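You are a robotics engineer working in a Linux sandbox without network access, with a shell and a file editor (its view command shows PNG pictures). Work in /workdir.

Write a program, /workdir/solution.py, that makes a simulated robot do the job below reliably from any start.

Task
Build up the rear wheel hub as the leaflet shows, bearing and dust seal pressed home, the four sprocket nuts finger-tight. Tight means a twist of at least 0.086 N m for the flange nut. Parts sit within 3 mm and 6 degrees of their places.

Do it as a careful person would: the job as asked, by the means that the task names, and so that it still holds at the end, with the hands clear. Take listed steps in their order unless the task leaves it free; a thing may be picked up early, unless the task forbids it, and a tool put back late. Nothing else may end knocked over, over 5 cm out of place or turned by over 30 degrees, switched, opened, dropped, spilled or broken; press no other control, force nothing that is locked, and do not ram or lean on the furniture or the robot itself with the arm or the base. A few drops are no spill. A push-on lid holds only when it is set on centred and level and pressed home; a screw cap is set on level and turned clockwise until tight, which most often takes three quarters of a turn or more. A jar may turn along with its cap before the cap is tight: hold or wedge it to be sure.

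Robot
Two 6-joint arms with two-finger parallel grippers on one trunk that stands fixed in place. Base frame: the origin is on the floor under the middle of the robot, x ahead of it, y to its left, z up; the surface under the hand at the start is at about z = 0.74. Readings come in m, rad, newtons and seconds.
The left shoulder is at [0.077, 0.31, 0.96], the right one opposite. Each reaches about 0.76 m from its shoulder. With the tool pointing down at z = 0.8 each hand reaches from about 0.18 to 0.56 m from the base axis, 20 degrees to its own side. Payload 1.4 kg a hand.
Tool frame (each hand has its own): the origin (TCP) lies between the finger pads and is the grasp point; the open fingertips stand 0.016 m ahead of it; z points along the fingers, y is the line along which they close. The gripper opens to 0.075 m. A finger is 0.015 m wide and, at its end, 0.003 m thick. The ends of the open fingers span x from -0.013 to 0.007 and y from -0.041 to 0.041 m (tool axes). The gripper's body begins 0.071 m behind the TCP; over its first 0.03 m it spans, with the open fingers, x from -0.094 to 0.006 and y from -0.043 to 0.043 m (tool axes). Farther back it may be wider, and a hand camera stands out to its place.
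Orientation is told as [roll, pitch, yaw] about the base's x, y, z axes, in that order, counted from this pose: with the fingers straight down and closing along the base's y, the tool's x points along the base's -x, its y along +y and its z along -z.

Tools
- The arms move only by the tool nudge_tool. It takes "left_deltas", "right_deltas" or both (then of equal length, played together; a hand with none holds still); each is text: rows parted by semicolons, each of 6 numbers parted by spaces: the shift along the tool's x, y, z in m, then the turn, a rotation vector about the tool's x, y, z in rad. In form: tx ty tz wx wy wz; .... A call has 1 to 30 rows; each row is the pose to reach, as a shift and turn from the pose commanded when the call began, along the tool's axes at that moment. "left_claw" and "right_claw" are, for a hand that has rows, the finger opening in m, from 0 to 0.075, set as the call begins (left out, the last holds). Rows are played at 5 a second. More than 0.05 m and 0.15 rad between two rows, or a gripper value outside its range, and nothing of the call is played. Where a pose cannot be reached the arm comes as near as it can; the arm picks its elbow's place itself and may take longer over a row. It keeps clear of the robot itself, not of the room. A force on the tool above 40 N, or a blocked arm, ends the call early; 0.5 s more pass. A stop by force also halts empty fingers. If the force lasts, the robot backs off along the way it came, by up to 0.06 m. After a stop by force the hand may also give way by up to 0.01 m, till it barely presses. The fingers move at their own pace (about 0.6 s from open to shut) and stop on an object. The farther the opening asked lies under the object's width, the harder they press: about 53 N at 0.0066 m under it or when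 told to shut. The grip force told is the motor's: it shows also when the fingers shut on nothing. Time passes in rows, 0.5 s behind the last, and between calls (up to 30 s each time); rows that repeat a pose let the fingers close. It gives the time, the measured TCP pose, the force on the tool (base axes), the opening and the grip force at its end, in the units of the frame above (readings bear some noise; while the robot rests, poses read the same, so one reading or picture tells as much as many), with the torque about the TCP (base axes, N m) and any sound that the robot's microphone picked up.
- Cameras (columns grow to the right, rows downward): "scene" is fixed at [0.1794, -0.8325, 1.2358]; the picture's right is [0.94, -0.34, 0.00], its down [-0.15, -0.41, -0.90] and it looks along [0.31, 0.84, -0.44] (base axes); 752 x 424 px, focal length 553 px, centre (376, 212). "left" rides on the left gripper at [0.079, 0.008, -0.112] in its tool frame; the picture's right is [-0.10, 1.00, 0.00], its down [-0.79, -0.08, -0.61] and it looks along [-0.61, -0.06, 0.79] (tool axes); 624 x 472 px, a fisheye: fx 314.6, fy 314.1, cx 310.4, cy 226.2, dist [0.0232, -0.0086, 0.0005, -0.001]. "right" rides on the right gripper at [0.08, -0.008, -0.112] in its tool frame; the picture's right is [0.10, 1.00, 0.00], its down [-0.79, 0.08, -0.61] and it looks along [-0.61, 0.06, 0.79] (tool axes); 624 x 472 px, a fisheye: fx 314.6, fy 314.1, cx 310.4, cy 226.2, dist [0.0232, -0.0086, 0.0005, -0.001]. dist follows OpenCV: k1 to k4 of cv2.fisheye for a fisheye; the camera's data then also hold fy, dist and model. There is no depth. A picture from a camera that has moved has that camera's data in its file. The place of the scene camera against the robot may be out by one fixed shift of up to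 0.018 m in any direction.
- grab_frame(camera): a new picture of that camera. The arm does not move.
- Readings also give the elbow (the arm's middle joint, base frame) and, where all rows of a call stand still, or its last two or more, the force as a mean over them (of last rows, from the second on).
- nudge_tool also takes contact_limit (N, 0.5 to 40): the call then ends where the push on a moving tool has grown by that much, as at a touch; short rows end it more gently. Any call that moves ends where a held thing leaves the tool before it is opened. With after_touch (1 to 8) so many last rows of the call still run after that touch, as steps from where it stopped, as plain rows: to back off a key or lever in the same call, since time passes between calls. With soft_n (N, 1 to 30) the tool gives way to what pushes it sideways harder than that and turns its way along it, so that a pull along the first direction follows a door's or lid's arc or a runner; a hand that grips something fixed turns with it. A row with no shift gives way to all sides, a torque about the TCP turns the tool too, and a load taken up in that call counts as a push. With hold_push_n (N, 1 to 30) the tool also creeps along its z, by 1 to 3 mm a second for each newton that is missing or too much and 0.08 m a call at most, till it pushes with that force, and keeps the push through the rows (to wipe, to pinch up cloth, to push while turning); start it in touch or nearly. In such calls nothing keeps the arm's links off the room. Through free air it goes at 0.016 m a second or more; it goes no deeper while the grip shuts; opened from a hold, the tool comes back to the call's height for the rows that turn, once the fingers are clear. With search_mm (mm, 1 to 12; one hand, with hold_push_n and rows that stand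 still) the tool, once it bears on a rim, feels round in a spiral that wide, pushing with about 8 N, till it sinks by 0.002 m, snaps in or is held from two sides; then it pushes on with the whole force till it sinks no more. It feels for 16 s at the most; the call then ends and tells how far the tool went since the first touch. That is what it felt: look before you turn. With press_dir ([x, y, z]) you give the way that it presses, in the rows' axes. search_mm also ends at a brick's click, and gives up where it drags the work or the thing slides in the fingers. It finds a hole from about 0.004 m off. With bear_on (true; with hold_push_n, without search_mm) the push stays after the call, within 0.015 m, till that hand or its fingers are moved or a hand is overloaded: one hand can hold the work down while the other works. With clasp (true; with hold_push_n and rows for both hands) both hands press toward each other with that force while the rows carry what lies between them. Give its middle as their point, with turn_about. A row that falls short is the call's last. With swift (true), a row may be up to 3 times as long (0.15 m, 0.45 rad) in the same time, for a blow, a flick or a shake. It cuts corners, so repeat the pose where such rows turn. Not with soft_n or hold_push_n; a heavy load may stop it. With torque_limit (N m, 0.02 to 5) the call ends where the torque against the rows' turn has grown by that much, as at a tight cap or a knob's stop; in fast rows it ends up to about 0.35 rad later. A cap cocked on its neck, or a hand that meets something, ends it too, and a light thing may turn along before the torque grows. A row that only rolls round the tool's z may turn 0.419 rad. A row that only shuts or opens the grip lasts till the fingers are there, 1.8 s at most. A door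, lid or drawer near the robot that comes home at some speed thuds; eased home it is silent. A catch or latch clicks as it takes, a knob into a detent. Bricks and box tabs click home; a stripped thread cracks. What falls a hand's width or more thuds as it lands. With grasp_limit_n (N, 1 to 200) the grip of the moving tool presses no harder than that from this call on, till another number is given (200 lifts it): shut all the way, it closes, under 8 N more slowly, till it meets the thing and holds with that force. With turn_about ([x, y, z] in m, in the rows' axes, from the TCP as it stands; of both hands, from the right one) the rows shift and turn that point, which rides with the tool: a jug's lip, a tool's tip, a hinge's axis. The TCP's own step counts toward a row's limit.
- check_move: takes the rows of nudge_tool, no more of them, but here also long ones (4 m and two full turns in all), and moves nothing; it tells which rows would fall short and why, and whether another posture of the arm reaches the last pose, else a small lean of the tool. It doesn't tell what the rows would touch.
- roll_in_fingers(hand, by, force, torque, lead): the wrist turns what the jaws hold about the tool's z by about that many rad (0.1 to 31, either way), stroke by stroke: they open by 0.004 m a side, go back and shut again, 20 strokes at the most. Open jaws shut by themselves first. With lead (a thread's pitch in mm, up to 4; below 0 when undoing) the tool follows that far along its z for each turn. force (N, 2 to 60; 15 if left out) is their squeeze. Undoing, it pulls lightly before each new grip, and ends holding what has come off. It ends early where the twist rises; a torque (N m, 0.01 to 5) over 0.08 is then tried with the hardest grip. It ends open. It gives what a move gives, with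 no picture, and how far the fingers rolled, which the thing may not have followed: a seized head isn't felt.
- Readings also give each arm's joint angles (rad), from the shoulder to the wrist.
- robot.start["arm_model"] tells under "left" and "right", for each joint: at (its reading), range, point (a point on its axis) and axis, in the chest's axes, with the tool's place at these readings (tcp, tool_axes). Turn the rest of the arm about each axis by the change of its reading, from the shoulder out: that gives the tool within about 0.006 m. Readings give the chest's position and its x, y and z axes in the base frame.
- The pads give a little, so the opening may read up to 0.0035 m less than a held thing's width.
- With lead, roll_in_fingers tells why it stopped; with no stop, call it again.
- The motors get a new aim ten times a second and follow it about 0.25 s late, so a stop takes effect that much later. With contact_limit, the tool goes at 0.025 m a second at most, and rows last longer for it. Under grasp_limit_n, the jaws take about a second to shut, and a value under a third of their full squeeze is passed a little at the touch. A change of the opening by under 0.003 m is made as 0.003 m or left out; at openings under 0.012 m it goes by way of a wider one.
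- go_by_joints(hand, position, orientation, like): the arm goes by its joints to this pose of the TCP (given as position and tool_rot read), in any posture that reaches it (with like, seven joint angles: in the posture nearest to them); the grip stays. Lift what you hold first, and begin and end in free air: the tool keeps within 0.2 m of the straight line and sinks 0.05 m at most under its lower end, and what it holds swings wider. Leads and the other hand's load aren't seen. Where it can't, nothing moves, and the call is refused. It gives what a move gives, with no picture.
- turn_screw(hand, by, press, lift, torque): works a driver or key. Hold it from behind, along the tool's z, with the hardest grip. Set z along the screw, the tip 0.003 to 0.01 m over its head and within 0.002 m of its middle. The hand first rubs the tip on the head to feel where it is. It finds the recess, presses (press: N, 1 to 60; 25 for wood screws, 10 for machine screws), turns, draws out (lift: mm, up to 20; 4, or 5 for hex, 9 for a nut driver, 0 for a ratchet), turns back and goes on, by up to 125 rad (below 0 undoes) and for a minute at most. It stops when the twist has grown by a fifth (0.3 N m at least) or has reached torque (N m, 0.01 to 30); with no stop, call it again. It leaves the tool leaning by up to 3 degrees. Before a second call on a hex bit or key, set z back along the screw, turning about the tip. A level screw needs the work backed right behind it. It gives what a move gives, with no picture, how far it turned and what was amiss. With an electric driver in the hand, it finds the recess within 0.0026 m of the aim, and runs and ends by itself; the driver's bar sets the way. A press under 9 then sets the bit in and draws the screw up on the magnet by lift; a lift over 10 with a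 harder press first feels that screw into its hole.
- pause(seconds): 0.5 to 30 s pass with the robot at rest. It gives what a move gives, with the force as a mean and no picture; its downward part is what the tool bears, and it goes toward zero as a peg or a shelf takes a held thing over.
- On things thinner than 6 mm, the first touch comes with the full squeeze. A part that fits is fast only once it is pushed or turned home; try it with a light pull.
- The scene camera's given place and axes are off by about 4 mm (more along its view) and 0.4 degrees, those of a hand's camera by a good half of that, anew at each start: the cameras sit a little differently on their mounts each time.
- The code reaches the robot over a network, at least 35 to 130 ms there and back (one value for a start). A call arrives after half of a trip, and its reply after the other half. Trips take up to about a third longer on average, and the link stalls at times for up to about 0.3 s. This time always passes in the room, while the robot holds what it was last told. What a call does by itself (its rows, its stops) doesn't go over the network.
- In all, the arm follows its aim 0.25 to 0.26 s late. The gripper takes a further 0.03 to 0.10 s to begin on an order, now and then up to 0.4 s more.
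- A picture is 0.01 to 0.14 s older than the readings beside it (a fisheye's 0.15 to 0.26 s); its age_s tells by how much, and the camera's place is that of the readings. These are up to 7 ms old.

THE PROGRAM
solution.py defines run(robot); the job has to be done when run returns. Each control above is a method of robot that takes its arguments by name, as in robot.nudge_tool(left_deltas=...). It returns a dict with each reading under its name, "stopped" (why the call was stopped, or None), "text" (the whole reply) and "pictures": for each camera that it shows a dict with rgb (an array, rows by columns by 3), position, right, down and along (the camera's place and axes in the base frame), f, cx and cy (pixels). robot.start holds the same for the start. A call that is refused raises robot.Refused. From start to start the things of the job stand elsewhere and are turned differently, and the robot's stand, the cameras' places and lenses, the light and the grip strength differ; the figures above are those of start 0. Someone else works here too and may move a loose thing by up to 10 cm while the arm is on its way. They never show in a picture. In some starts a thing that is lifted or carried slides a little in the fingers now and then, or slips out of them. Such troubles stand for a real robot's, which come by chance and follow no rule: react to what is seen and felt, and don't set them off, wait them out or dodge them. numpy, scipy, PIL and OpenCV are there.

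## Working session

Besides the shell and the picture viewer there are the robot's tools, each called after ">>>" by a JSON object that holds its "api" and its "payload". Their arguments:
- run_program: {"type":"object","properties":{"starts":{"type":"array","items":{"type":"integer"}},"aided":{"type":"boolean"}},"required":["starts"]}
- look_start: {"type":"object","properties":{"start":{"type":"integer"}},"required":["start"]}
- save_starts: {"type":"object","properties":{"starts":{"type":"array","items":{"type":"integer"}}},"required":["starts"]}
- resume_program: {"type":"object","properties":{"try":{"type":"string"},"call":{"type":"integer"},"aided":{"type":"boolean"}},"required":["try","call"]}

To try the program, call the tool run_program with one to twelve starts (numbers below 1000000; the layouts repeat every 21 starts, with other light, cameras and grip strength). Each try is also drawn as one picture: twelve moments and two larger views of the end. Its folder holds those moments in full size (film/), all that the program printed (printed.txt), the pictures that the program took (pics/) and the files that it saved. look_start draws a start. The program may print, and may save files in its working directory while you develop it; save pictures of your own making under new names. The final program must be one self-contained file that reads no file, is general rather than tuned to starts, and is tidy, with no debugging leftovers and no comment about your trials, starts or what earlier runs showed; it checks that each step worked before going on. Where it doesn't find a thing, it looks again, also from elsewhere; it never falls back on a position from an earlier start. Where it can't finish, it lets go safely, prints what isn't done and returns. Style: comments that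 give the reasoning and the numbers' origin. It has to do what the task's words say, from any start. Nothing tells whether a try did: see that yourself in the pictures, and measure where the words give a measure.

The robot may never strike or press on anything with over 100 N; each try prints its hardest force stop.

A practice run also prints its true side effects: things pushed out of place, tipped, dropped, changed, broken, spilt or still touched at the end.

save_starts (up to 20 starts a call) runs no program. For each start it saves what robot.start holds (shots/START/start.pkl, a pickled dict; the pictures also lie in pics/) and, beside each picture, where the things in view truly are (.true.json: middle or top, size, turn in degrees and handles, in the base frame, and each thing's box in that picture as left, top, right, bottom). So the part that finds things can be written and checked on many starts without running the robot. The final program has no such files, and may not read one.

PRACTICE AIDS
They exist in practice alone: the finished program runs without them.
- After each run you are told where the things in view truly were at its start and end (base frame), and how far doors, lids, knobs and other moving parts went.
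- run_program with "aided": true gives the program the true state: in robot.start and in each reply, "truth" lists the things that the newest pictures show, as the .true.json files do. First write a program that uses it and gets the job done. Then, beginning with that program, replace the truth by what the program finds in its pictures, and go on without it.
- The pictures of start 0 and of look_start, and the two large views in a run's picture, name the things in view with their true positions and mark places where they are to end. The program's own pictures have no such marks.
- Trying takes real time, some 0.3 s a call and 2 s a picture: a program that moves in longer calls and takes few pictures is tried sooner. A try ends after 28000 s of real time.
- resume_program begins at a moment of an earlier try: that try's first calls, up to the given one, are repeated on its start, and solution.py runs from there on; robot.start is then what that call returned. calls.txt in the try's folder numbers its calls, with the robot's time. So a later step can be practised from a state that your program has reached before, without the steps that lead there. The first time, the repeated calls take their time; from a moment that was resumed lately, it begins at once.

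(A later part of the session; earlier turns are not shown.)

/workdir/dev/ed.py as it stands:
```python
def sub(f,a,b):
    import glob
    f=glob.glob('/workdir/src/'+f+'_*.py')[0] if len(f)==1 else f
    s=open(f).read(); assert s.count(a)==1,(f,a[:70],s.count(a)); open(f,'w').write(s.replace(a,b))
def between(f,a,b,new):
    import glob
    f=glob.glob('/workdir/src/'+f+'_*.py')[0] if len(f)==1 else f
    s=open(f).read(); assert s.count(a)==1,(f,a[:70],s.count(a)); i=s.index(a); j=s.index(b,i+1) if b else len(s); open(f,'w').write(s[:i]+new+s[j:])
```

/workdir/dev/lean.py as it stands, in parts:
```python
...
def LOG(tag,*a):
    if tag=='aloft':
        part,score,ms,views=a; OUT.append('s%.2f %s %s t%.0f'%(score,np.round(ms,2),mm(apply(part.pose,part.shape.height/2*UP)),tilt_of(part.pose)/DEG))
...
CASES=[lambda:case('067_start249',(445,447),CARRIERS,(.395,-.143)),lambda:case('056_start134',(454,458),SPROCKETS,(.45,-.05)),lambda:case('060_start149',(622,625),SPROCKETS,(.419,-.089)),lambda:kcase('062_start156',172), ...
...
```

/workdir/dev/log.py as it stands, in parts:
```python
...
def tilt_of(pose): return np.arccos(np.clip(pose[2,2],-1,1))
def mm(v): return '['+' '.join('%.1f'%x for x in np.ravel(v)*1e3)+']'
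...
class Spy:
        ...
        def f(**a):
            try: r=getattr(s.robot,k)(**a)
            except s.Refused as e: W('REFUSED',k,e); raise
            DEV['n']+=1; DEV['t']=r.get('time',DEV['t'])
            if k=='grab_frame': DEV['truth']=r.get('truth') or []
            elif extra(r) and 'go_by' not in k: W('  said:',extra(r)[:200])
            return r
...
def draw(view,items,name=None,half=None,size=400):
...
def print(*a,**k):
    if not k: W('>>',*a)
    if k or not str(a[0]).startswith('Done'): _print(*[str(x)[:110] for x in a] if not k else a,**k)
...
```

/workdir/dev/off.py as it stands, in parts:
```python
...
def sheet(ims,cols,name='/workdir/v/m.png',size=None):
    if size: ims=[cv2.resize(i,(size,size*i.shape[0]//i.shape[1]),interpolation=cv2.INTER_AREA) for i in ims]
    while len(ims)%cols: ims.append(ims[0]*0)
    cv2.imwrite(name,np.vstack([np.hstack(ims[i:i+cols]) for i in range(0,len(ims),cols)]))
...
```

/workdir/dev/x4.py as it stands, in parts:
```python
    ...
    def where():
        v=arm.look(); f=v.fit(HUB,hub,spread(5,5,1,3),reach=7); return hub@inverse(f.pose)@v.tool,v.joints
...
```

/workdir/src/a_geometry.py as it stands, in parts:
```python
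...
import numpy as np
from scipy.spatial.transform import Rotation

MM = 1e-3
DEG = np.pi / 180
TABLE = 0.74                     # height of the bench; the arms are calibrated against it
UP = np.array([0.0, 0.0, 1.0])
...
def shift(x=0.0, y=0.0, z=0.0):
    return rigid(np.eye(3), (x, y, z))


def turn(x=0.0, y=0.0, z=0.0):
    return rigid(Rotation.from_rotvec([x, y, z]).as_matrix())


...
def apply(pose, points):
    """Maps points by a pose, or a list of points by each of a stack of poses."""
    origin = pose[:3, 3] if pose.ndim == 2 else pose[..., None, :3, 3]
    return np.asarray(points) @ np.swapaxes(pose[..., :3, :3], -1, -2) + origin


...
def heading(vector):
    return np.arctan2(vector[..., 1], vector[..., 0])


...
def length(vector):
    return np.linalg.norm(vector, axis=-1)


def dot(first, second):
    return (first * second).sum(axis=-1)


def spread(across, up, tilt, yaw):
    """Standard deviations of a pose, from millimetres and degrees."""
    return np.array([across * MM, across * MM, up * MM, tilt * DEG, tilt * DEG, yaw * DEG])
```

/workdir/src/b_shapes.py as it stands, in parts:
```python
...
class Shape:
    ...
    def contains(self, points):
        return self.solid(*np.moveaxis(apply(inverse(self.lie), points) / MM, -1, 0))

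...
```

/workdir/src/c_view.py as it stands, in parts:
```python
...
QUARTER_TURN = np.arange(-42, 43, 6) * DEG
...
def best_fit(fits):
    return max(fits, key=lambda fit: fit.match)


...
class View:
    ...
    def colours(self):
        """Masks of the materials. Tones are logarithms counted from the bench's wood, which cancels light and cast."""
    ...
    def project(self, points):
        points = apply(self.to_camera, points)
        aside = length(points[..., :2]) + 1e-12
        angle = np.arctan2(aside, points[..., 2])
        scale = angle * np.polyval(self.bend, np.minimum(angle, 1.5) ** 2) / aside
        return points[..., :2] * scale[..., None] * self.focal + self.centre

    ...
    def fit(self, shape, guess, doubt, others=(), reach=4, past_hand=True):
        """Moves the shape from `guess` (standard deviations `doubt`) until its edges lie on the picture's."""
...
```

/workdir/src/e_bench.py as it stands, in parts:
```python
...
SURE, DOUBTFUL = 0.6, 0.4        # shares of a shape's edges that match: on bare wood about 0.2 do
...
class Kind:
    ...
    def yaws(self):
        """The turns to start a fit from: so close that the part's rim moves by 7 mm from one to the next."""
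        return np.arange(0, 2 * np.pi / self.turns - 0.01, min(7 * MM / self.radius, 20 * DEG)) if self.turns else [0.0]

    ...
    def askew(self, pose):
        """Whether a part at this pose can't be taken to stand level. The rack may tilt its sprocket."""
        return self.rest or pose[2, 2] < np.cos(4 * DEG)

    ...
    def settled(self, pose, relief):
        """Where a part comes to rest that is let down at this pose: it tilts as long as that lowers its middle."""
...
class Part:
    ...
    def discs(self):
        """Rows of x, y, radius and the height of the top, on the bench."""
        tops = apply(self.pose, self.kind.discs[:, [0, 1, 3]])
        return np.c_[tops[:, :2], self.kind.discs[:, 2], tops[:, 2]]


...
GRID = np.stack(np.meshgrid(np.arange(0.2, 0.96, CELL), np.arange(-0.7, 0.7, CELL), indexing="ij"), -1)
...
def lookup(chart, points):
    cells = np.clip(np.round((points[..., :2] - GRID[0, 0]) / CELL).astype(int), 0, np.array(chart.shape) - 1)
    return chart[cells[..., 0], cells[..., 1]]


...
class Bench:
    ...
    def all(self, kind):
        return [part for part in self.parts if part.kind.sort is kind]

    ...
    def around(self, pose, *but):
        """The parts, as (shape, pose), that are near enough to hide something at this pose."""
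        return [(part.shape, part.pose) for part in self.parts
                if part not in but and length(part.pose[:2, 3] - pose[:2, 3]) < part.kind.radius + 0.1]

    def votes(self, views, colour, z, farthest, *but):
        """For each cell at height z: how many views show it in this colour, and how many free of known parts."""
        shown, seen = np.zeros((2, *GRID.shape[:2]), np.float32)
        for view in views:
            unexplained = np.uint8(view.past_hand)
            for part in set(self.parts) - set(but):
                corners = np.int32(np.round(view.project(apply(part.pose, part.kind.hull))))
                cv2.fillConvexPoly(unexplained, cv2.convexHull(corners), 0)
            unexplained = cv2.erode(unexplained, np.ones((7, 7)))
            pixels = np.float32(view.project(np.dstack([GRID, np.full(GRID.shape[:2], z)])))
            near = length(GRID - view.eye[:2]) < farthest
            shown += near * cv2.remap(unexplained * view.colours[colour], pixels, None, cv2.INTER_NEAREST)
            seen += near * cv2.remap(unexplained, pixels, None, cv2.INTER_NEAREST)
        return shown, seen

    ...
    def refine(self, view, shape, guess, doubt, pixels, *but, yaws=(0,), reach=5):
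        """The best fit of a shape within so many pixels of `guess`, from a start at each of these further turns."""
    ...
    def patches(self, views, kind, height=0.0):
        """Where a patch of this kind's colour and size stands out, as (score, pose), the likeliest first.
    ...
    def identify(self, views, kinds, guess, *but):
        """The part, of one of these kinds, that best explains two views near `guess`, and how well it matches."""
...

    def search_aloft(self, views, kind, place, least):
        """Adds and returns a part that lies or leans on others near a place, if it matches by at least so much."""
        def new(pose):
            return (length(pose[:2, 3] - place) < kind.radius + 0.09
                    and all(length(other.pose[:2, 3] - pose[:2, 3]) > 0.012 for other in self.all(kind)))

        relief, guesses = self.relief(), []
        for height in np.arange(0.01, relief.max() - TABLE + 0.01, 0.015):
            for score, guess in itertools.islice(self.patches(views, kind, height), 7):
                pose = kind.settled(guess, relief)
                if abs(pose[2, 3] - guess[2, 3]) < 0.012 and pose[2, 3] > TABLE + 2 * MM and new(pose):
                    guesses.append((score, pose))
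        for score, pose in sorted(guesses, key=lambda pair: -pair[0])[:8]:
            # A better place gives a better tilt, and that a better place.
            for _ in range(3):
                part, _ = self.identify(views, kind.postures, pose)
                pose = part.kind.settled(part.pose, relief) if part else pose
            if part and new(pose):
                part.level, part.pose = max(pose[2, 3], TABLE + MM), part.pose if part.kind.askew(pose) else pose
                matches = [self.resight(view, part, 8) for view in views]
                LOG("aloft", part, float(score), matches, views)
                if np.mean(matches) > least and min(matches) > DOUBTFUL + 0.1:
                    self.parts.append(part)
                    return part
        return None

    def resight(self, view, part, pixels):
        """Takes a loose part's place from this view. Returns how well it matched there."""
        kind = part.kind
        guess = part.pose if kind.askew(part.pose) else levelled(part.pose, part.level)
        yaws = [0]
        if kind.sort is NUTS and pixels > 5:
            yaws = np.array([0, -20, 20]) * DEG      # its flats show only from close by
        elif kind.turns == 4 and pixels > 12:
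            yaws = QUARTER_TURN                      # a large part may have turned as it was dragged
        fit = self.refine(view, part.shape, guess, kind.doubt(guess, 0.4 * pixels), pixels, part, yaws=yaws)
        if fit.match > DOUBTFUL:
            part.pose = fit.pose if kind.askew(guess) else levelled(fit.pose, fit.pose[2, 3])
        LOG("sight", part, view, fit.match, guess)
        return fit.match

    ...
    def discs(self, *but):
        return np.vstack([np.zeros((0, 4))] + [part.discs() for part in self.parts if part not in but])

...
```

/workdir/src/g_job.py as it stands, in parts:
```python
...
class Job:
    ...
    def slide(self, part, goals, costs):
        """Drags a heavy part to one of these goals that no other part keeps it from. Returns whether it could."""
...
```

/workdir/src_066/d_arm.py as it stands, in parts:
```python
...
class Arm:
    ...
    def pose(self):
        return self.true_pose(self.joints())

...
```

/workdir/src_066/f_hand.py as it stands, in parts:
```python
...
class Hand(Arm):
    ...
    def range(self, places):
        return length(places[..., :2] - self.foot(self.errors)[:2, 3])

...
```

View /workdir/v/m.png

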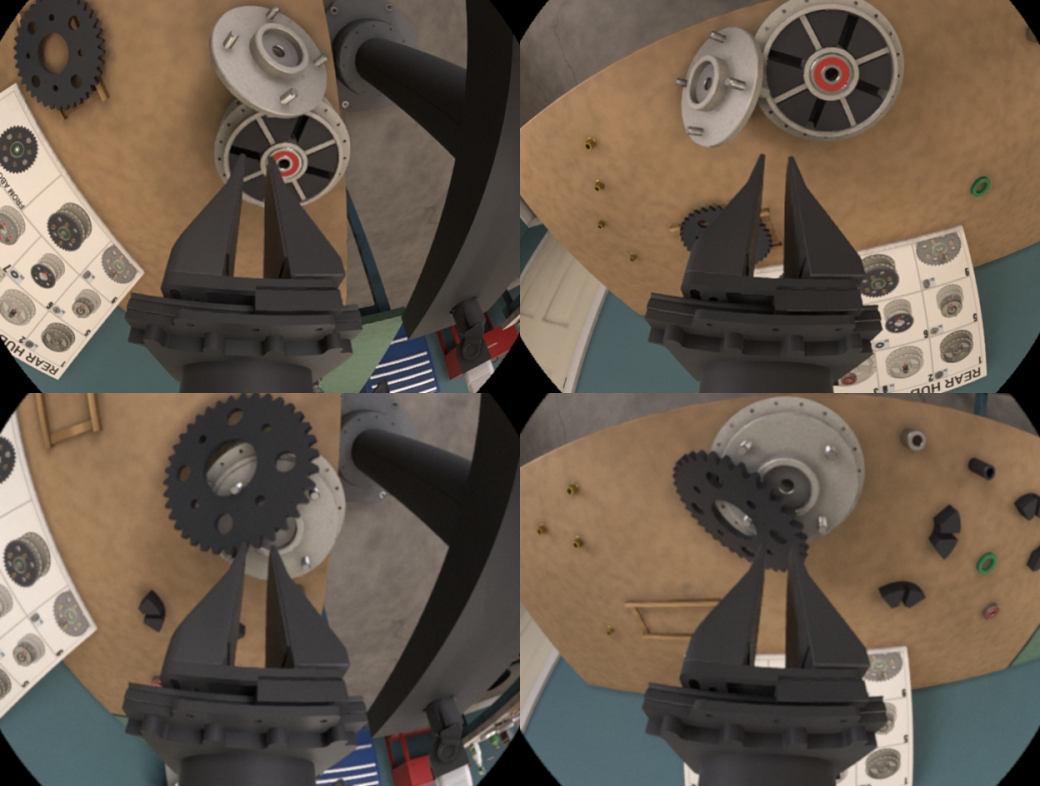

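```bash
cd /workdir && cat > /tmp/l4.py <<'E'
import sys; args=sys.argv[1:]; sys.argv=sys.argv[:1]
exec(open('/workdir/dev/lean.py').read())
ims=[]
job,b,views,K,place=CASES[0]()
for v in views:
  for way,tilt in ((264,52),(270,37),(240,54)):
    R=turn(z=way*DEG)@turn(y=tilt*DEG); pose=shift(.362,-.183,.787)@R@shift(z=-.0205)
    oth=b.around(pose)
    s=v.slide(K.shape,pose,25,oth); f=v.fit(K.shape,s,spread(15,15,12,0.5),oth,reach=9)
    g=best_fit(v.fit(K.shape,f.pose@turn(z=y),spread(15,15,12,12),oth,reach=7) for y in QUARTER_TURN)
    print(way,tilt,'%.2f %.2f'%(f.match,g.match),mm(apply(g.pose,K.shape.height/2*UP)),tilt_of(g.pose)/DEG,heading(g.pose[:3,2])/DEG)
    ims+=[draw(v,[(K.shape,pose)]),draw(v,[(K.shape,g.pose)])]
sheet(ims,6,size=250)
E
python /tmp/l4.py; sed -n 1,75p src/b_shapes.py | head -120; grep -n "^CARRIER\|^def carrier" -A12 src/b_shapes.py | head -50
```

```text
264 52 0.28 0.30 [346.8 -175.6 791.6] 54.556447682635245 -96.90135066162219
270 37 0.28 0.30 [352.3 -182.7 784.0] 34.01311956391954 -89.31740722789854
240 54 0.28 0.35 [359.5 -181.1 784.7] 50.4693482735951 -121.92091928743974
264 52 0.24 0.28 [357.8 -169.2 783.6] 53.51878819475579 -94.70324794889633
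270 37 0.24 0.26 [356.7 -181.9 777.0] 36.854303286504695 -93.56703772523363
240 54 0.29 0.33 [363.8 -182.7 771.4] 53.65159565100463 -124.03088499594554

# ---------------------------------------------------------------- shapes
# Dimensions are in millimetres, measured on the parts; z counts from a part's foot.

def arc(radius, z, start=0.0, end=2 * np.pi, at=(0, 0)):
    """Points about 2 mm apart on a level arc, each with the step to the next one."""
    count = max(int(abs(end - start) * max(radius / 2, 3.5)), 2)
    angle = start + (end - start) * (np.arange(count) + 0.5) / count
    cos, sin, pace = np.cos(angle), np.sin(angle), radius * (end - start) / count
    return np.c_[at[0] + radius * cos, at[1] + radius * sin, np.full(count, z), -sin * pace, cos * pace, 0 * cos]


def line(start, end):
    start, run = np.array(start, float), np.subtract(end, start)
    count = max(int(length(run) / 1.5), 2)
    return np.c_[start + run * (np.arange(count)[:, None] + 0.5) / count, np.tile(run / count, (count, 1))]


def mirrored(*edges):
    edges = np.vstack(edges)
    return np.vstack([edges, edges * [1, -1, 1, 1, -1, 1]])


def repeated(times, *edges):
    edges = np.vstack(edges).reshape(-1, 3)
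    return np.vstack([apply(turn(z=2 * np.pi * k / times), edges).reshape(-1, 6) for k in range(times)])


def within(value, low, high):
    # The margin keeps an edge from being hidden by the faces that meet in it.
    return (value > low + 0.25) & (value < high - 0.25)


def rings(x, y, z, *sections):
    """Whether points lie in any of the rings (inner radius, outer radius, bottom, top)."""
    radius = np.hypot(x, y)
    return np.any([within(radius, a, b) & within(z, c, d) for a, b, c, d in sections], axis=0)


def folded(x, y):
    """Maps a shape with the symmetry of a square onto its first eighth."""
    return np.maximum(abs(x), abs(y)), np.minimum(abs(x), abs(y))


class Shape:
    """Sharp edges, upright cylinders (x, y, radius, bottom, top) and a test for `inside`, all at the pose `lie`."""

    def __init__(self, edges, solid, barrels=(), lie=np.eye(4)):
        self.sharp, self.solid, self.barrels, self.lie = np.vstack(edges), solid, barrels, lie
        self.points = apply(lie, self.sharp[:, :3] * MM)
        self.radius, self.height = length(self.points[:, :2]).max(), self.points[:, 2].max()

    def set_on_bench(self, rotation):
        """The rotation, with the shift that centres the turned shape and has it touch the bench."""
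        points = apply(rotation, self.points)
        low, high = points.min(axis=0), points.max(axis=0)
        return shift(*-(low + high)[:2] / 2, -low[2]) @ rotation

    def contains(self, points):
        return self.solid(*np.moveaxis(apply(inverse(self.lie), points) / MM, -1, 0))

    def outline(self, eye):
        """The sharp edges and, as seen from `eye`, the flanks of the cylinders."""
        edges = [self.sharp]
        for x, y, radius, low, high in self.barrels:
            toward = apply(inverse(self.lie), eye)[:2] / MM - (x, y)
            half = np.arccos(min(radius / length(toward), 1))
            for angle in heading(toward) + np.array([-half, half]):
                foot = x + radius * np.cos(angle), y + radius * np.sin(angle)
                edges.append(line((*foot, low), (*foot, high)))
        edges = np.vstack(edges) * MM
        return np.c_[apply(self.lie, edges[:, :3]), edges[:, 3:] @ self.lie[:3, :3].T]


def fingers(opening):
108:def carrier_solid(x, y, z):
109-    stud = rings(abs(x) - STUD, abs(y) - STUD, z, (-1, 4, 19, 40))
110-    return stud | rings(x, y, z, (5.9, 58, 18, 23.8), (20.1, 25.8, 19, 36.6), (5.9, 25, 19, 29.1))
111-
112-
113:CARRIER = Shape([arc(57.9, 23.8), arc(57.9, 18), arc(25.8, 36.6), arc(20.1, 36.6), arc(20.1, 29.1), arc(5.9, 29.1),
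114-                 repeated(4, arc(2.9, 41, at=STUDS[0]))], carrier_solid, [(*at, 3.95, 24.5, 39.5) for at in STUDS])
115-
116-
117-def sprocket_solid(x, y, z):
118-    x, y = folded(x, y)
119-    return rings(x, y, z, (26.4, 71, 0, 6)) & (np.hypot(x - 50, y) > 9.1) & (np.hypot(x - STUD, y - STUD) > 4.6)
120-
121-
122-SPROCKET = Shape([edge for z in (0, 6) for edge in (
123-    arc(26.4, z), repeated(4, arc(4.4, z, at=STUDS[0]), arc(8.9, z, at=(50, 0))))], sprocket_solid)
124-
125-# The carrier with the sprocket on it, whose holes show the turn when nuts hide the studs.
```

View /workdir/v/m.png

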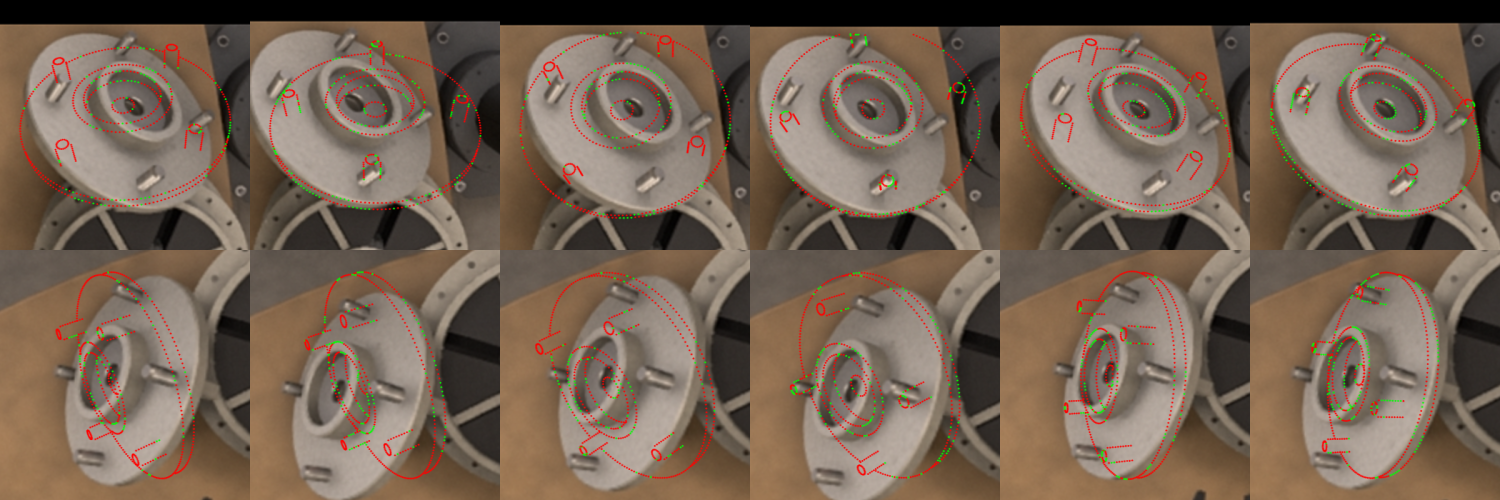

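```bash
cd /workdir && cat > /tmp/l5.py <<'E'
import sys; args=sys.argv[1:]; sys.argv=sys.argv[:1]
exec(open('/workdir/dev/lean.py').read())
from scipy.optimize import differential_evolution
def unexplained(self,view,*but):
    u=np.uint8(view.past_hand)
    for part in set(self.parts)-set(but):
        corners=np.int32(np.round(view.project(apply(part.pose,part.kind.hull))))
        cv2.fillConvexPoly(u,cv2.convexHull(corners),0)
    return cv2.erode(u,np.ones((7,7)))
def silhouette(self,views,kind,place):
    across=np.linspace(-kind.radius,kind.radius,25)
    plate=np.array([*itertools.product(across,across,[kind.discs[0,3]-3*MM])]); plate=plate[kind.shape.contains(plate)]
    maps=[]
    for view in views:
        rays=view.rays(np.stack(np.meshgrid(*map(np.arange,view.rgb.shape[1::-1])),-1))
        spots=view.eye+rays*((TABLE-view.eye[2])/np.minimum(rays[...,2:],-1e-3))
        c=view.colours[kind.colour]
        maps.append(cv2.GaussianBlur(np.float32(np.where(c,unexplained(self,view,*[p for p in self.parts if p.kind.colour!=kind.colour])*(lookup(self.margin,spots)>0),-1.0*view.past_hand)),(0,0),1.5))
    def poses(x):
        P=np.tile(np.eye(4),(x.shape[1],1,1)); P[:,:3,:3]=Rotation.from_rotvec(np.c_[x[3],x[4],0*x[4]]).as_matrix(); P[:,:3,3]=x[:3].T; return P
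    def cost(x):
        P=poses(x); pts=apply(P,plate); s=0
        for view,m in zip(views,maps):
            toward=view.eye-pts.mean(axis=1)
            s=s+cv2.remap(m,np.float32(view.project(pts)),None,cv2.INTER_LINEAR).mean(axis=1)*dot(toward,P[:,:3,2])/length(toward)**3
        return -s
    far=kind.radius+0.06
    r=differential_evolution(cost,[(place[0]-far,place[0]+far),(place[1]-far,place[1]+far),(TABLE,TABLE+0.11),(-1.1,1.1),(-1.1,1.1)],vectorized=True,updating='deferred',popsize=40,maxiter=80,seed=0,polish=False)
    return poses(r.x[:,None])[0],r.fun,maps
ims=[]
for i in map(int,args):
    job,b,views,K,place=CASES[i](); t=time.time()
    pose,f,maps=silhouette(b,views,K,place); p0=pose
    s='%d %s %.0fs f%.1f %s t%.0f h%.0f'%(i,K.name,time.time()-t,f,mm(apply(pose,K.shape.height/2*UP)),tilt_of(pose)/DEG,heading(pose[:3,2])/DEG)
    for _ in range(3):
        part,m=b.identify(views,[K],pose)
        if part: pose=part.pose
        s+=' | %.2f %s t%.0f'%(m,mm(apply(pose,K.shape.height/2*UP)),tilt_of(pose)/DEG)
    print(s)
    ims+=[draw(views[0],[(K.shape,p0)]),draw(views[0],[(K.shape,pose)]),cv2.resize(cv2.cvtColor(np.uint8(127+127*maps[0]),cv2.COLOR_GRAY2BGR),(400,400))]
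sheet(ims,6,size=230)
E
python /tmp/l5.py 0 1 2 3 4 5; python -c "import scipy; print(scipy.__version__)"
```

```text
0 carrier 1s f-17.4 [361.1 -183.0 793.4] t47 h-140 | 0.42 [359.1 -185.1 788.9] t48 | 0.81 [361.6 -184.2 787.4] t52 | 0.81 [361.6 -184.2 787.4] t52
1 sprocket 1s f-21.2 [365.9 -2.8 849.8] t89 h45 | 0.23 [365.7 -12.9 850.6] t89 | 0.22 [358.9 -11.7 849.0] t89 | 0.23 [367.6 -12.6 848.0] t89
2 sprocket 1s f-13.5 [439.1 -207.5 850.0] t89 h-45 | 0.16 [444.7 -206.4 851.8] t89 | 0.16 [445.5 -208.7 852.3] t89 | 0.18 [448.0 -213.8 852.6] t88
3 sprocket 1s f-20.5 [388.5 21.9 850.0] t89 h45 | 0.18 [383.6 27.8 850.2] t89 | 0.19 [388.1 36.1 851.2] t90 | 0.20 [389.8 43.0 849.4] t91
4 sprocket 0s f-20.6 [405.2 -85.0 802.0] t37 h-56 | 0.77 [407.7 -86.1 800.5] t41 | 0.77 [407.7 -86.0 800.4] t41 | 0.77 [407.7 -86.0 800.4] t41
5 sprocket 1s f-22.0 [405.3 -81.4 800.4] t34 h-55 | 0.40 [408.8 -82.1 801.1] t34 | 0.40 [407.8 -82.8 802.0] t35 | 0.40 [407.7 -82.8 802.2] t35
1.16.1
```

View /workdir/v/m.png

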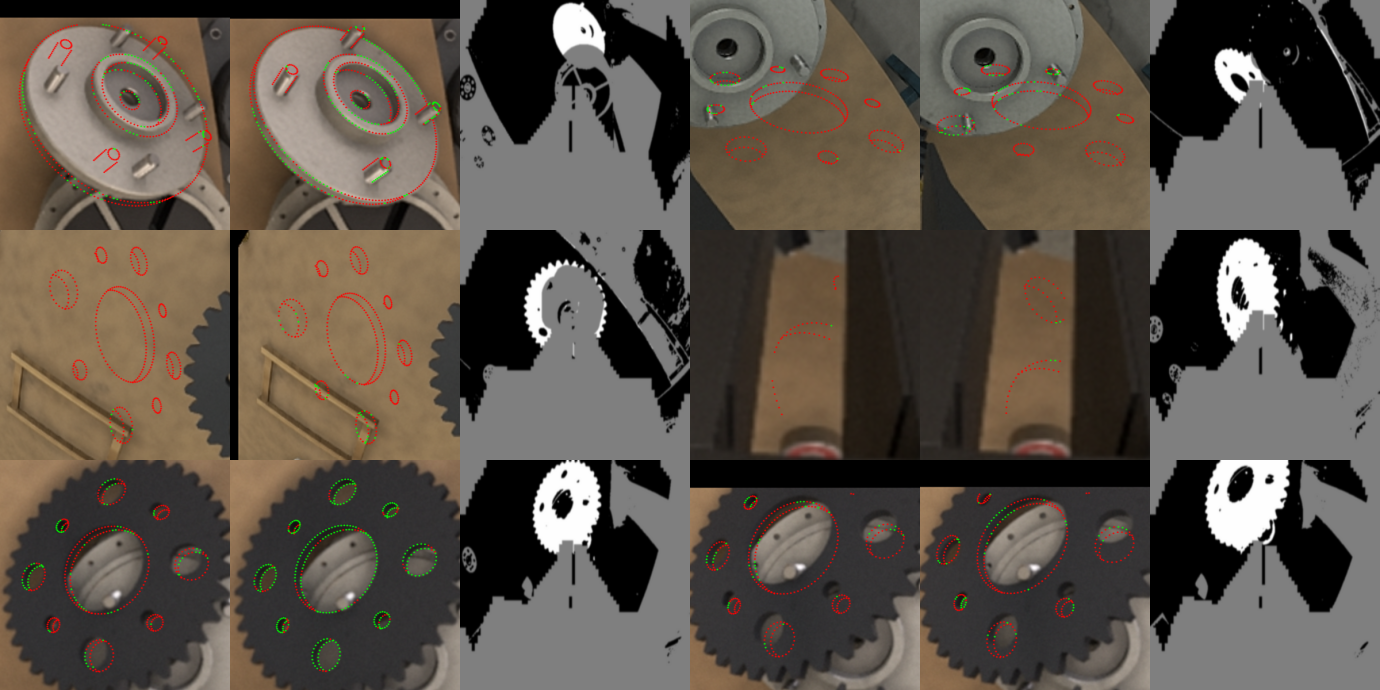

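```bash
cd /workdir && cp -r src src_ctx17 && cat > /tmp/e1.py <<'E'
exec(open('/workdir/dev/ed.py').read())
sub('a','from scipy.spatial.transform import Rotation','from scipy.optimize import differential_evolution\nfrom scipy.spatial.transform import Rotation')
sub('e','''    def votes(self, views, colour, z, farthest, *but):
        """For each cell at height z: how many views show it in this colour, and how many free of known parts."""
        shown, seen = np.zeros((2, *GRID.shape[:2]), np.float32)
        for view in views:
            unexplained = np.uint8(view.past_hand)
            for part in set(self.parts) - set(but):
                corners = np.int32(np.round(view.project(apply(part.pose, part.kind.hull))))
                cv2.fillConvexPoly(unexplained, cv2.convexHull(corners), 0)
            unexplained = cv2.erode(unexplained, np.ones((7, 7)))
''','''    def unexplained(self, view, *but):
        """A mask of the pixels that show neither the hand nor a known part."""
        mask = np.uint8(view.past_hand)
        for part in set(self.parts) - set(but):
            corners = np.int32(np.round(view.project(apply(part.pose, part.kind.hull))))
            cv2.fillConvexPoly(mask, cv2.convexHull(corners), 0)
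        return cv2.erode(mask, np.ones((7, 7)))

    def votes(self, views, colour, z, farthest, *but):
        """For each cell at height z: how many views show it in this colour, and how many free of known parts."""
        shown, seen = np.zeros((2, *GRID.shape[:2]), np.float32)
        for view in views:
            unexplained = self.unexplained(view, *but)
''')
between('e','    def search_aloft(','    def resight(','''    def silhouette(self, views, kind, place):
        """The pose near a place at which a large part's plate covers most of its colour, and least of any other."""
        across, tallies = np.linspace(-kind.radius, kind.radius, 25), []
        plate = np.array([*itertools.product(across, across, [kind.discs[0, 3] - 3 * MM])])
        plate = plate[kind.shape.contains(plate)]
        for view in views:
            # The floor, and known parts of the same colour, count neither way.
            rays = view.rays(np.dstack(np.meshgrid(*map(np.arange, view.rgb.shape[1::-1]))))
            spots = view.eye + rays * (TABLE - view.eye[2]) / np.minimum(rays[..., 2:], -0.01)
            telling = self.unexplained(view, *[part for part in self.parts if part.kind.colour != kind.colour])
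            tally = np.where(view.colours[kind.colour], telling * (lookup(self.margin, spots) > 0), -1 * view.past_hand)
            tallies.append(cv2.GaussianBlur(np.float32(tally), (0, 0), 1.5))

        def posed(values):
            return shift(*values[:3]) @ turn(*values[3:])

        def cost(trials):
            poses, covered = np.array([posed(values) for values in trials.T]), 0
            for view, tally in zip(views, tallies):
                toward = view.eye - poses[:, :3, 3]
                shown = cv2.remap(tally, np.float32(view.project(apply(poses, plate))), None, cv2.INTER_LINEAR)
                covered += shown.mean(axis=1) * abs(dot(toward, poses[:, :3, 2])) / length(toward) ** 3
            return -covered

        far = kind.radius + 0.06
        bounds = [(at - far, at + far) for at in place] + [(TABLE, TABLE + 0.11)] + [(-1.1, 1.1)] * 2
        return posed(differential_evolution(cost, bounds, maxiter=80, popsize=40, seed=0, polish=False,
                                            updating="deferred", vectorized=True).x)

    def new_near(self, kind, pose, place):
        return (length(pose[:2, 3] - place) < kind.radius + 0.09
                and all(length(other.pose[:2, 3] - pose[:2, 3]) > 0.012 for other in self.all(kind)))

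    def candidates_aloft(self, views, kind, place):
        """Parts that may lie or lean on others near a place, each with the pose that it would rest at."""
        relief, guesses = self.relief(), []
        for height in np.arange(0.01, relief.max() - TABLE + 0.01, 0.015):
            for score, guess in itertools.islice(self.patches(views, kind, height), 7):
                pose = kind.settled(guess, relief)
                if abs(pose[2, 3] - guess[2, 3]) < 0.012 and pose[2, 3] > TABLE + 2 * MM:
                    guesses += [(score, pose)] * self.new_near(kind, pose, place)
        for _, pose in sorted(guesses, key=lambda pair: -pair[0])[:8]:
            # A better place gives a better tilt, and that a better place.
            for _ in range(3):
                part, _ = self.identify(views, kind.postures, pose)
                pose = part.kind.settled(part.pose, relief) if part else pose
            yield part, pose
        if kind.radius > 0.05:
            # Friction holds a large part at tilts that it wouldn't settle to.
            pose = self.silhouette(views, kind, place)
            for _ in range(3):
                pose = best_fit(self.refine(view, kind.shape, pose, spread(8, 8, 8, 6), 8, yaws=kind.yaws(), reach=9)
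                                for view in views).pose
            yield Part(kind, pose), pose

    def search_aloft(self, views, kind, place, least):
        """Adds and returns a part that lies or leans on others near a place, if it matches by at least so much."""
        for part, pose in self.candidates_aloft(views, kind, place):
            if part and self.new_near(kind, pose, place):
                part.level, part.pose = max(pose[2, 3], TABLE + MM), part.pose if part.kind.askew(pose) else pose
                matches = [self.resight(view, part, 8) for view in views]
                LOG("aloft", part, 0.0, matches, views)
                if np.mean(matches) > least and min(matches) > DOUBTFUL + 0.1:
                    self.parts.append(part)
                    return part
        return None

''')
E
python /tmp/e1.py; python dev/lean.py 0 1 2 3 4 5; cat src/f_hand.py
```

```text
0 carrier True 51s 8 ['s0.00 [0.76 0.81] [361.6 -184.2 787.4] t52']
1 sprocket True 3s 1 ['s0.00 [0.91 0.91] [496.0 -72.0 774.4] t25']
2 sprocket True 5s 1 ['s0.00 [0.81 0.81] [421.2 -99.9 829.0] t0']
3 sprocket True 5s 1 ['s0.00 [0.8  0.89] [425.0 -94.3 799.8] t41']
4 sprocket True 41s 9 ['s0.00 [0.77 0.7 ] [409.4 -87.9 799.0] t41']
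5 sprocket True 25s 9 ['s0.00 [0.78 0.84] [409.2 -87.7 799.4] t41']


# ---------------------------------------------------------------- a hand at work

GAP = 14 * MM                    # how much wider than a part the fingers stand when they go down over it
SHUT = 13 * MM                   # an opening at which the fingers hide little and don't yet count as a grip
RAKE = 0.06                      # how far a part is drawn that no grip reaches
# Points on the fingers (which move out by half the opening), and on rail, wrist and camera, in the tool's frame.
FINGER_POINTS = np.array([(x, side * thick, 16 - rise) for side in (-1, 1)
                          for rise, thick in ((0, 3), (6, 4), (13, 5.5), (25, 7.5), (45, 15.5), (62, 22))
                          for x in np.linspace(6, -6.5 - 0.88 * rise, 3 + (rise > 20))]) * MM
BODY_POINTS = np.array([*itertools.product((6, -25, -60, -94), (-46, -15, 15, 46), (-68,)),
                        *itertools.product((-94,), (-45, 0, 45), (-54, -100)),
                        *itertools.product((-79, -9), (-35, 35), (-170, -240)),
                        *itertools.product((75, 97), (-16, 16), (-110, -132))]) * MM
# The wrist's motor stands out on the far side, and doesn't roll with the tool. These points count from the wrist.
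MOTOR_POINTS = np.array([*itertools.product((-60, -110), (-30, 30), (-30, 35))]) * MM


class Setback(Exception):
    """A step didn't go as planned. It can be tried again."""


class Hand(Arm):
    def __init__(self, robot, side, readings, bench):
        super().__init__(robot, side, readings, bench.hear)
        self.bench, self.berth = bench, tool_pose((0.25, 0.42 * np.sign(SHOULDERS[side][1]), 0.97), 0)
        # What it holds, the pose of that in the tool's frame, and the opening.
        self.part, self.grip, self.width = None, None, 0.0
        # What friction leaves an arrival short by, where the last one was, and how many there were in a row.
        self.trim, self.arrival, self.arrivals = np.zeros(6), np.eye(4), 0
        self.tried = []              # the tool's poses for the grips of this step so far

    # -- what can be reached, and how easily

    def range(self, places):
        return length(places[..., :2] - self.foot(self.errors)[:2, 3])

    def outline(self, opening):
        """Points on the hand, and on what it holds, in the tool's frame; also for a list of openings."""
        points = np.vstack([FINGER_POINTS, BODY_POINTS]
                           + ([apply(self.grip, self.part.kind.hull)] if self.part else []))
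        outward = np.zeros_like(points)
        outward[:len(FINGER_POINTS), 1] = np.sign(FINGER_POINTS[:, 1]) / 2
        return points + np.multiply.outer(opening, outward)

    def clearance(self, poses, opening, *but):
        points = apply(poses, self.outline(opening))
        heights = np.split(points[..., 2] - TABLE, np.cumsum([len(FINGER_POINTS), len(BODY_POINTS)]), -1)
        tips, body = heights[0].min(axis=-1), heights[1].min(axis=-1)
        unrolled = Rotation.from_rotvec(-self.solve(poses)[..., 5:] * UP).as_matrix()
        motor = apply(poses, MOTOR_POINTS @ np.swapaxes(unrolled, -1, -2) - (ASIDE, 0, REACH))
        # The fingertips may come right down to the bench.
        return np.minimum(self.bench.clearance(np.concatenate([points, motor], -2), *but),
                          np.where(tips > -MM, body, tips))

    def effort(self, poses, opening, lift, *but):
        """A cost for each of the tool's poses, in radians of lean; infinite if it, or `lift` above it, can't be had."""
        slack = np.minimum(self.slack(poses), self.slack(shift(z=lift) @ poses))
        room = np.zeros(slack.shape)
        room[slack > 0] = self.clearance(poses[slack > 0], np.broadcast_to(opening, slack.shape)[slack > 0], *but)
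        cost = (abs(self.solve(poses)[..., 4:]) @ (0.15, 0.05)
                + 1.5 * np.maximum(0.2 - slack, 0) + 40 * np.maximum(12 * MM - room, 0))
        return np.where(room > 2 * MM, cost, np.inf)

    def blinded(self, poses, *but):
        """Whether, at each of the tool's poses, a part stands between the camera and the fingertips."""
        sight = np.linspace((0, 0, TIPS), self.given_mount[:3, 3], 8)[2:-1]
        return self.bench.clearance(apply(poses, sight), *but) < 0.01

    def digs(self, poses, opening, relief):
        """How deep, at each of the tool's poses, the hand would have to go into what lies beneath it."""
        points = apply(poses, self.outline(opening))
        return np.maximum(lookup(relief, points) - points[..., 2], 0).max(axis=-1)

    def repeats(self, poses):
        """How often a grip has been tried within 0.015 m or 0.3 rad of each of the tool's poses."""
        return sum(np.linalg.norm((poses - pose) * (0.035, 0.035, 0.035, 1), axis=(-2, -1)) < 0.015
                   for pose in self.tried)

    def within_reach(self, pose):
        """The pose, drawn back toward the shoulder as far as need be."""
        out = (pose[:3, 3] - SHOULDERS[self.side]) * [1, 1, 0]
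        poses = np.array([shift(*-out / length(out) * back) @ pose for back in np.arange(0, 0.1, 2 * MM)])
        return poses[np.minimum(self.slack(poses), 0).argmax()]

    def vantages(self, point, distances, swings, rolls=(0,), favoured=0.0):
        """The free poses from which the camera sees a point above the fingers, the least contorted first."""
        ahead, poses, costs = heading(point - SHOULDERS[self.side]), [], []
        for distance, swing, roll, lean in itertools.product(distances, swings, rolls, np.arange(-0.1, 0.9, 0.1)):
            axes = tool_pose((0, 0, 0), ahead + swing, lean) @ turn(z=roll)
            sighted = self.given_mount[:3, 3] + distance * np.array([-0.35, 0, 0.94])
            poses.append(shift(*point - apply(axes, sighted)) @ axes)
            costs.append(abs(lean) + (abs(swing - favoured) if favoured else 0.4 * abs(swing)))
        poses = np.array(poses)[np.argsort(costs)]
        high = poses[:, 2, 3] > TABLE + HUB.height + 0.03
        return poses[high & (self.slack(poses) > 0.05) & (self.clearance(poses, 0.075) > 0.03)]

    # -- moving

    def give(self, joints, force, point=(0, 0, 0)):
        """How far past their place the soft joints have to be aimed to exert this force at a point of the tool."""
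        joints = joints + joint_errors(joints, self.errors)
        lever = forward(joints)[:3, :3] @ point
        return jacobian(joints).T @ np.r_[force, np.cross(lever, force)] / STIFFNESS

    def aim_for(self, pose):
        joints = self.solve(moved(pose, self.trim))
        return joints + (self.give(joints, self.part.kind.weight * UP, self.grip[:3, 3]) if self.part else 0)

    def slipped(self):
        return bool(self.part) and abs(self.opening() - self.width) > 5 * MM

    def move(self, path, claw=None, **options):
        stop = self.play(path, claw, **options)
        if self.slipped():
            raise Setback(f"the {self.part.kind.name} slipped out of the fingers")
        if stop:
            raise Setback(stop)

    def work_jaws(self, claw, rows=4, squeeze=200):
        """Opens or shuts the fingers. Their jolt can read as a force that stops the call; then a second follows."""
        if self.play([self.aim] * rows, claw, grasp_limit_n=squeeze):
            self.move([self.aim] * rows, claw)

    def through(self, aims, pace):
        path = []
        for aim in aims:
            path += self.rows_to(aim, pace, path[-1] if path else None)
        return path

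    def climb(self, pose, height):
        """Poses that lead straight up from this one until hand and load are above `height`."""
        rise = height - apply(pose, self.outline(self.opening()))[:, 2].min()
        return [pose] + [self.within_reach(shift(z=z) @ pose)
                         for z in np.linspace(0, rise, int(np.ceil(max(rise, 0) / 0.02)) + 1)[1:]]

    def rise(self, height=None):
        poses = self.climb(self.pose(), height or self.bench.skyline() + 0.02)[1:]
        if poses:
            self.move(self.through(map(self.aim_for, poses), 0.02))
        if self.adrift:
            self.anchor()

    def travel(self, pose, claw=None, rest=1):
        """Goes up, across and down to a pose, high enough to clear everything on the way."""
        opening = max(self.opening(), claw or 0)
        for height in self.bench.skyline() + np.array([0.02, 0.04, 0.07, 0.11]):
            down = self.climb(pose, height)[::-1]
            across = self.rows_to(self.solve(down[0]), 0.015, self.solve(self.climb(self.pose(), height)[-1]))
            if self.clearance(self.true_pose(np.array(across)), opening).min() > 0.012:
                break
        else:
            raise Setback("no clear way for the hand")
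        # While this hand was parked, a stop of the other may have reset its commanded pose too.
        self.adrift |= self.parked()
        self.rise(height)
        path = self.through(map(self.aim_for, down[:1] + down), 0.025 if self.part else 0.035)
        self.move(path + path[-1:] * rest, claw)

    def arrive(self, pose):
        """Comes to a pose with every joint turning its usual way, so that friction stops it equally short each time."""
        if self.slack(pose) < -0.15:
            raise Setback("the hand doesn't reach that far")
        joints, aim = self.solve(pose), self.aim_for(pose)
        axes, drop = turn(z=joints[0])[:3, :3], 12 * MM
        run_up = np.r_[axes @ (-drop * abs(pose[:2, 2] @ axes[:2, 0]), 0, drop), axes @ (2 * DEG, 0, 0)]
        run = joints - self.solve(moved(pose, run_up))
        run[5] = run[5] if abs(run[5]) > 0.015 else 0.02
        self.move(self.rows_to(aim - run, 0.02) + [aim - run * left for left in (1, 0.65, 0.35, 0.15, 0, 0)])
        LOG("arrive", self, pose)
        # Each arrival also has a chance error of about 1 mm, so the trim is a mean over those at one place.
        self.arrivals = self.arrivals + 1 if length(offset(self.arrival, pose)[:3]) < 0.06 else 1
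        self.arrival, bound = pose, spread(9, 10, 1.5, 1.5)
        self.trim = np.clip(self.trim + offset(self.pose(), pose) / min(self.arrivals + 0.4, 3.5), -bound, bound)

    def creep(self, *poses, pace=3 * MM):
        """Moves slowly through these poses, and keeps whatever push the arm has."""
        lead = self.aim - self.joints()
        path = self.through([self.solve(pose) + lead for pose in poses], pace)
        self.move(path + path[-1:])

    def bear(self, down, x=0.0, y=0.0):
        """Pushes down, and to the side, with so many newtons beside the weight of what is held."""
        joints = self.joints()
        path = self.rows_to(joints + self.give(joints, np.array([x, y, -down])), 0.015)
        return self.play(path + path[-1:] * 2)

    def look_at(self, point, distances, swing=0.0):
        """Looks at a point from the first of these distances that can be had, swung round it by about `swing`."""
        for distance in distances:
            poses = self.vantages(np.array(point), [distance], (0, -0.4, 0.4, -0.8, 0.8), favoured=swing)
            if len(poses):
                self.travel(poses[0], None if self.part else SHUT, rest=4)
                return self.look()
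        raise Setback("no pose to look from")

    def parked(self):
        return length(self.pose()[:3, 3] - self.berth[:3, 3]) < 0.05

    def park(self):
        if not self.parked():
            self.travel(self.berth)

    # -- taking and letting go

    def sight(self, part, pixels):
        """Looks at a loose part, unless others hide it."""
        view = self.look()
        if pixels > 15 and self.bench.rectify(view, part):
            raise Setback(f"the {part.kind.name} lies otherwise than it seemed to")
        hidden = view.hidden(apply(part.pose, part.shape.points), self.bench.around(part.pose, part)).mean() > 0.4
        # From close by, fingers and glare spoil the match. Jammed in the hub a part may hardly match at all.
        least = 0 if part.jammed else DOUBTFUL - 0.12 * (pixels < 10)
        if not hidden and self.bench.resight(view, part, pixels) < least:
            self.bench.lose(part)
            raise Setback(f"the {part.kind.name} isn't where it was")
        return view

    def take(self, part, grasp, width):
        """Grips a part, with the tool at `grasp` in its frame. Each look, from nearer, corrects the next move."""
        def above(lift):
            return shift(z=lift) @ part.pose @ grasp

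        def still_possible():
            if part.level == TABLE and np.isinf(self.effort(above(0)[None], claw, 0.02, part)[0]):
                raise Setback(f"the {name} has to be taken another way")

        self.tried.append(above(0))
        name, claw = part.kind.name, min(width + GAP, 0.075)
        depth = part.shape.height - apply(grasp, (0, 0, TIPS))[2]
        hover = self.within_reach(above(max(depth + 0.03, 0.05)))
        self.travel(hover, claw, rest=0)
        self.arrive(hover)
        self.bench.review(self.sight(part, 20), part)
        still_possible()
        self.arrive(self.within_reach(above(depth + 9 * MM)))
        self.sight(part, 8)
        still_possible()
        for tolerance in np.array([1.2, 1.5, 2, 3]) * MM:
            self.arrive(above(0))
            miss = offset(self.sight(part, 4).tool, above(0))
            LOG("miss", miss)
            if length(miss[:2]) < 1.3 * tolerance and abs(miss[2]) < tolerance * (1 + (part.shape.height > 0.02) / 2):
                break
        else:
            raise Setback(f"the fingers don't get round the {name}")
        self.work_jaws(0, 7, part.kind.squeeze)
        # The pads give by up to 3.5 mm, and rubber by more.
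        if not -6.5 * MM < self.opening() - width < 3 * MM:
            # It may have been flicked away. Jammed in the hub it stays, to be tried from another side.
            if not part.jammed:
                self.bench.lose(part)
            raise Setback(f"the grip on the {name} is {self.opening() / MM:.1f} mm wide")
        view = self.look()
        fit = view.fit(part.kind.gripped, part.pose, spread(2, 0.7, 0.2 + 200 * part.kind.radius ** 2, 5),
                       self.bench.around(part.pose, part), reach=5)
        self.bench.parts.remove(part)
        self.part, self.grip, self.width = part, inverse(view.tool) @ fit.pose, self.opening()
        LOG("grip", self, view, fit, grasp)

    def let_go(self, pose):
        """Opens the fingers a little; the part is then taken to be at `pose`."""
        part, self.part = self.part, None
        part.pose = pose
        self.bench.parts.append(part)
        self.work_jaws(max(self.width + 0.01, 0.015))
        return part

    def carry_over(self, goal):
        """Carries the held part to above a goal, and looks."""
        pose = self.climb(goal @ inverse(self.grip), self.bench.skyline() + 0.012)[-1]
        self.travel(pose, rest=0)
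        self.arrive(pose)
        return self.look()

    def see_held(self, view, *near):
        """Takes the part's pose in the fingers from a view: it may have slid."""
        kind, guess = self.part.kind, view.tool @ self.grip
        # A picture tells little of a small part's range and tilt: they are let be unless it has clearly shifted.
        doubt, gain = spread(0.3, 0.3, 0.2 + 300 * kind.radius ** 2, 2), 0.12
        guesses, wider = [guess], (1, 1, 1, 3, 3, 2)
        if kind is DAMPERS:
            # Its curved sides let a damper turn and ride up as it is squeezed, or as it meets a rib.
            doubt, gain = spread(1.2, 1.8, 0.7, 3), 0.04
            guesses = [guess @ turn(z=yaw) for yaw in (0, -0.1, 0.1, -0.2, 0.2)]
        elif kind.weight > 1:
            # A heavy part may slide down, which is mostly away from the camera.
            guesses, wider = [shift(z=-drop * MM) @ guess for drop in (0, 4, 8, 12)], (3, 3, 6, 3, 3, 2)
        fit = view.fit(kind.gripped, guess, doubt, near, reach=4)
        if fit.match < SURE + 0.05:
            shifted = best_fit(view.fit(kind.gripped, view.slide(kind.gripped, start, 16, near), doubt * wider, near, 7)
                               for start in guesses)
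            fit = shifted if shifted.match > fit.match + gain else fit
        self.grip = inverse(view.tool) @ fit.pose
        LOG("held", self, view, fit, guess)
        return fit

    def set_down(self, goal):
        """Stands the held part on the bench."""
        self.see_held(self.carry_over(goal))
        self.arrive(shift(z=6 * MM) @ goal @ inverse(self.grip))
        self.creep(shift(z=-2 * MM) @ goal @ inverse(self.grip))
        self.bear(0.5)
        part = self.let_go(levelled(self.pose() @ self.grip, TABLE))
        part.level, part.jammed = TABLE, False
        self.rise()

    def drag(self, goal):
        """Slides the held part along the bench."""
        start = self.pose() @ self.grip
        run = offset(start, goal) * [1, 1, 0, 0, 0, 1]
        way = [moved(start, run * share) @ inverse(self.grip) for share in np.linspace(0, 1, 12)[1:]]
        self.creep(*way, pace=8 * MM)
        self.creep(way[-1])
        self.bear(0)
        part = self.let_go(self.pose() @ self.grip)
        self.rise()
        if part.level > TABLE:
            # It has come down from what it leaned on.
            self.bench.lose(part)
        else:
            self.sight(part, 15)

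    def tip_out(self, goal):
        """Lets go of the held part just over the bench, to fall as it will, and draws the fingers back."""
        self.carry_over(goal)
        pose = goal @ inverse(self.grip)
        self.arrive(shift(z=8 * MM) @ pose)
        self.arrive(pose)
        self.bench.lose(self.let_go(goal))
        self.creep(self.within_reach(shift(z=5 * MM) @ self.pose() @ shift(z=-0.04)), pace=5 * MM)
        self.rise()

    def rake(self, part):
        """Draws a part from beyond any grip. Returns whether there was a way.

        Rolled on its side, the open hand lies almost flat, with its lower finger on the part's top.
        """
        ahead, claw = heading(part.pose[:3, 3] - SHOULDERS[self.side]), 0.05
        points = apply(inverse(upright(part.pose[:3, 3], ahead)) @ part.pose, part.shape.points)
        # Reaching over the far edge, the slanting finger hooks the part; short of it there is only friction.
        edge = points[abs(points[:, 1]) < max(abs(points[:, 1]).min() + MM, 7 * MM), 0].max() + 4 * MM
        choices = list(itertools.product(np.arange(edge, -3 * MM, -2 * MM), np.arange(0.8, 1.4, 0.03), (-1, 1)))
        # The fingertips stand 0.24 rad off the wrist's axis. Swung by as much, they reach farthest.
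        poses = np.array([turn(z=ahead) @ tool_pose((out, 0, part.shape.height), -0.24 * side, lean)
                          @ turn(z=side * np.pi / 2) @ shift(y=side * (claw / 2 + 3 * MM), z=-TIPS)
                          for out, lean, side in choices])
        back = turn(z=ahead) @ shift(-RAKE) @ turn(z=-ahead)
        costs = sum(self.effort(way @ shift(*part.pose[:3, 3]) @ poses, claw, 0.02, part) for way in (np.eye(4), back))
        costs += np.array(choices) @ (-150, 1, 0)
        track = np.linspace(part.pose[:2, 3], (back @ part.pose)[:2, 3], 8)
        if np.isinf(costs.min()) or self.bench.gaps(track, part).min() < part.kind.radius:
            return False

        def above(lift):
            return shift(*part.pose[:3, 3] + lift * UP) @ poses[costs.argmin()]

        LOG("rake", part.kind.name, np.array(choices[costs.argmin()]), self.range(part.pose[:2, 3]))
        self.travel(self.within_reach(above(0.03)), claw, rest=0)
        for lift in (0.02, 8 * MM, 5 * MM):
            self.arrive(self.within_reach(above(lift)))
            LOG("miss", offset(self.pose(), above(lift)))
            self.sight(part, 15)
        self.creep(shift(z=-8 * MM) @ self.pose())
        self.bear(3)
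        start = self.pose()
        self.creep(*[shift(*back[:3, 3] * share) @ start for share in np.linspace(0, 1, 7)[1:]])
        part.pose = back @ part.pose
        self.bench.lose(part)
        self.rise()
        return True
```

```bash
cd /workdir && grep CHECKPOINT runs/067_start249/log.txt | tail -2; cat dev/mk.sh; python dev/lint.py 2>&1 | tail -3; cp solution.py dev/solution_067.py; dev/mk.sh "dict(until=9, resume='/workdir/runs/067_start249/ck08.pkl')"
```

```text
#372 t646 CHECKPOINT 7
#420 t717 CHECKPOINT 8
#!/bin/bash
# dev build: mk.sh "{'until':3}"   final build: mk.sh final
cd /workdir
if [ "$1" = final ]; then cat src/[a-z]_*.py | grep -v '^ *LOG(' > solution.py; else cat src/[a-z]_*.py dev/log.py > solution.py; echo "CFG=${1:-dict()}" >> solution.py; fi
python -m py_compile solution.py
unused local persistent_id {'s'}
unused local persistent_load {'s'}
long [2334, 2354, 2355, 2357, 2367, 2369, 2374, 2377, 2381, 2383, 2389, 2393, 2395, 2396, 2398, 2399, 2403, 2404, 2407, 2410, 2414, 2415, 2417, 2419, 2422, 2425, 2426, 2442, 2448, 2457] lines 2460
```

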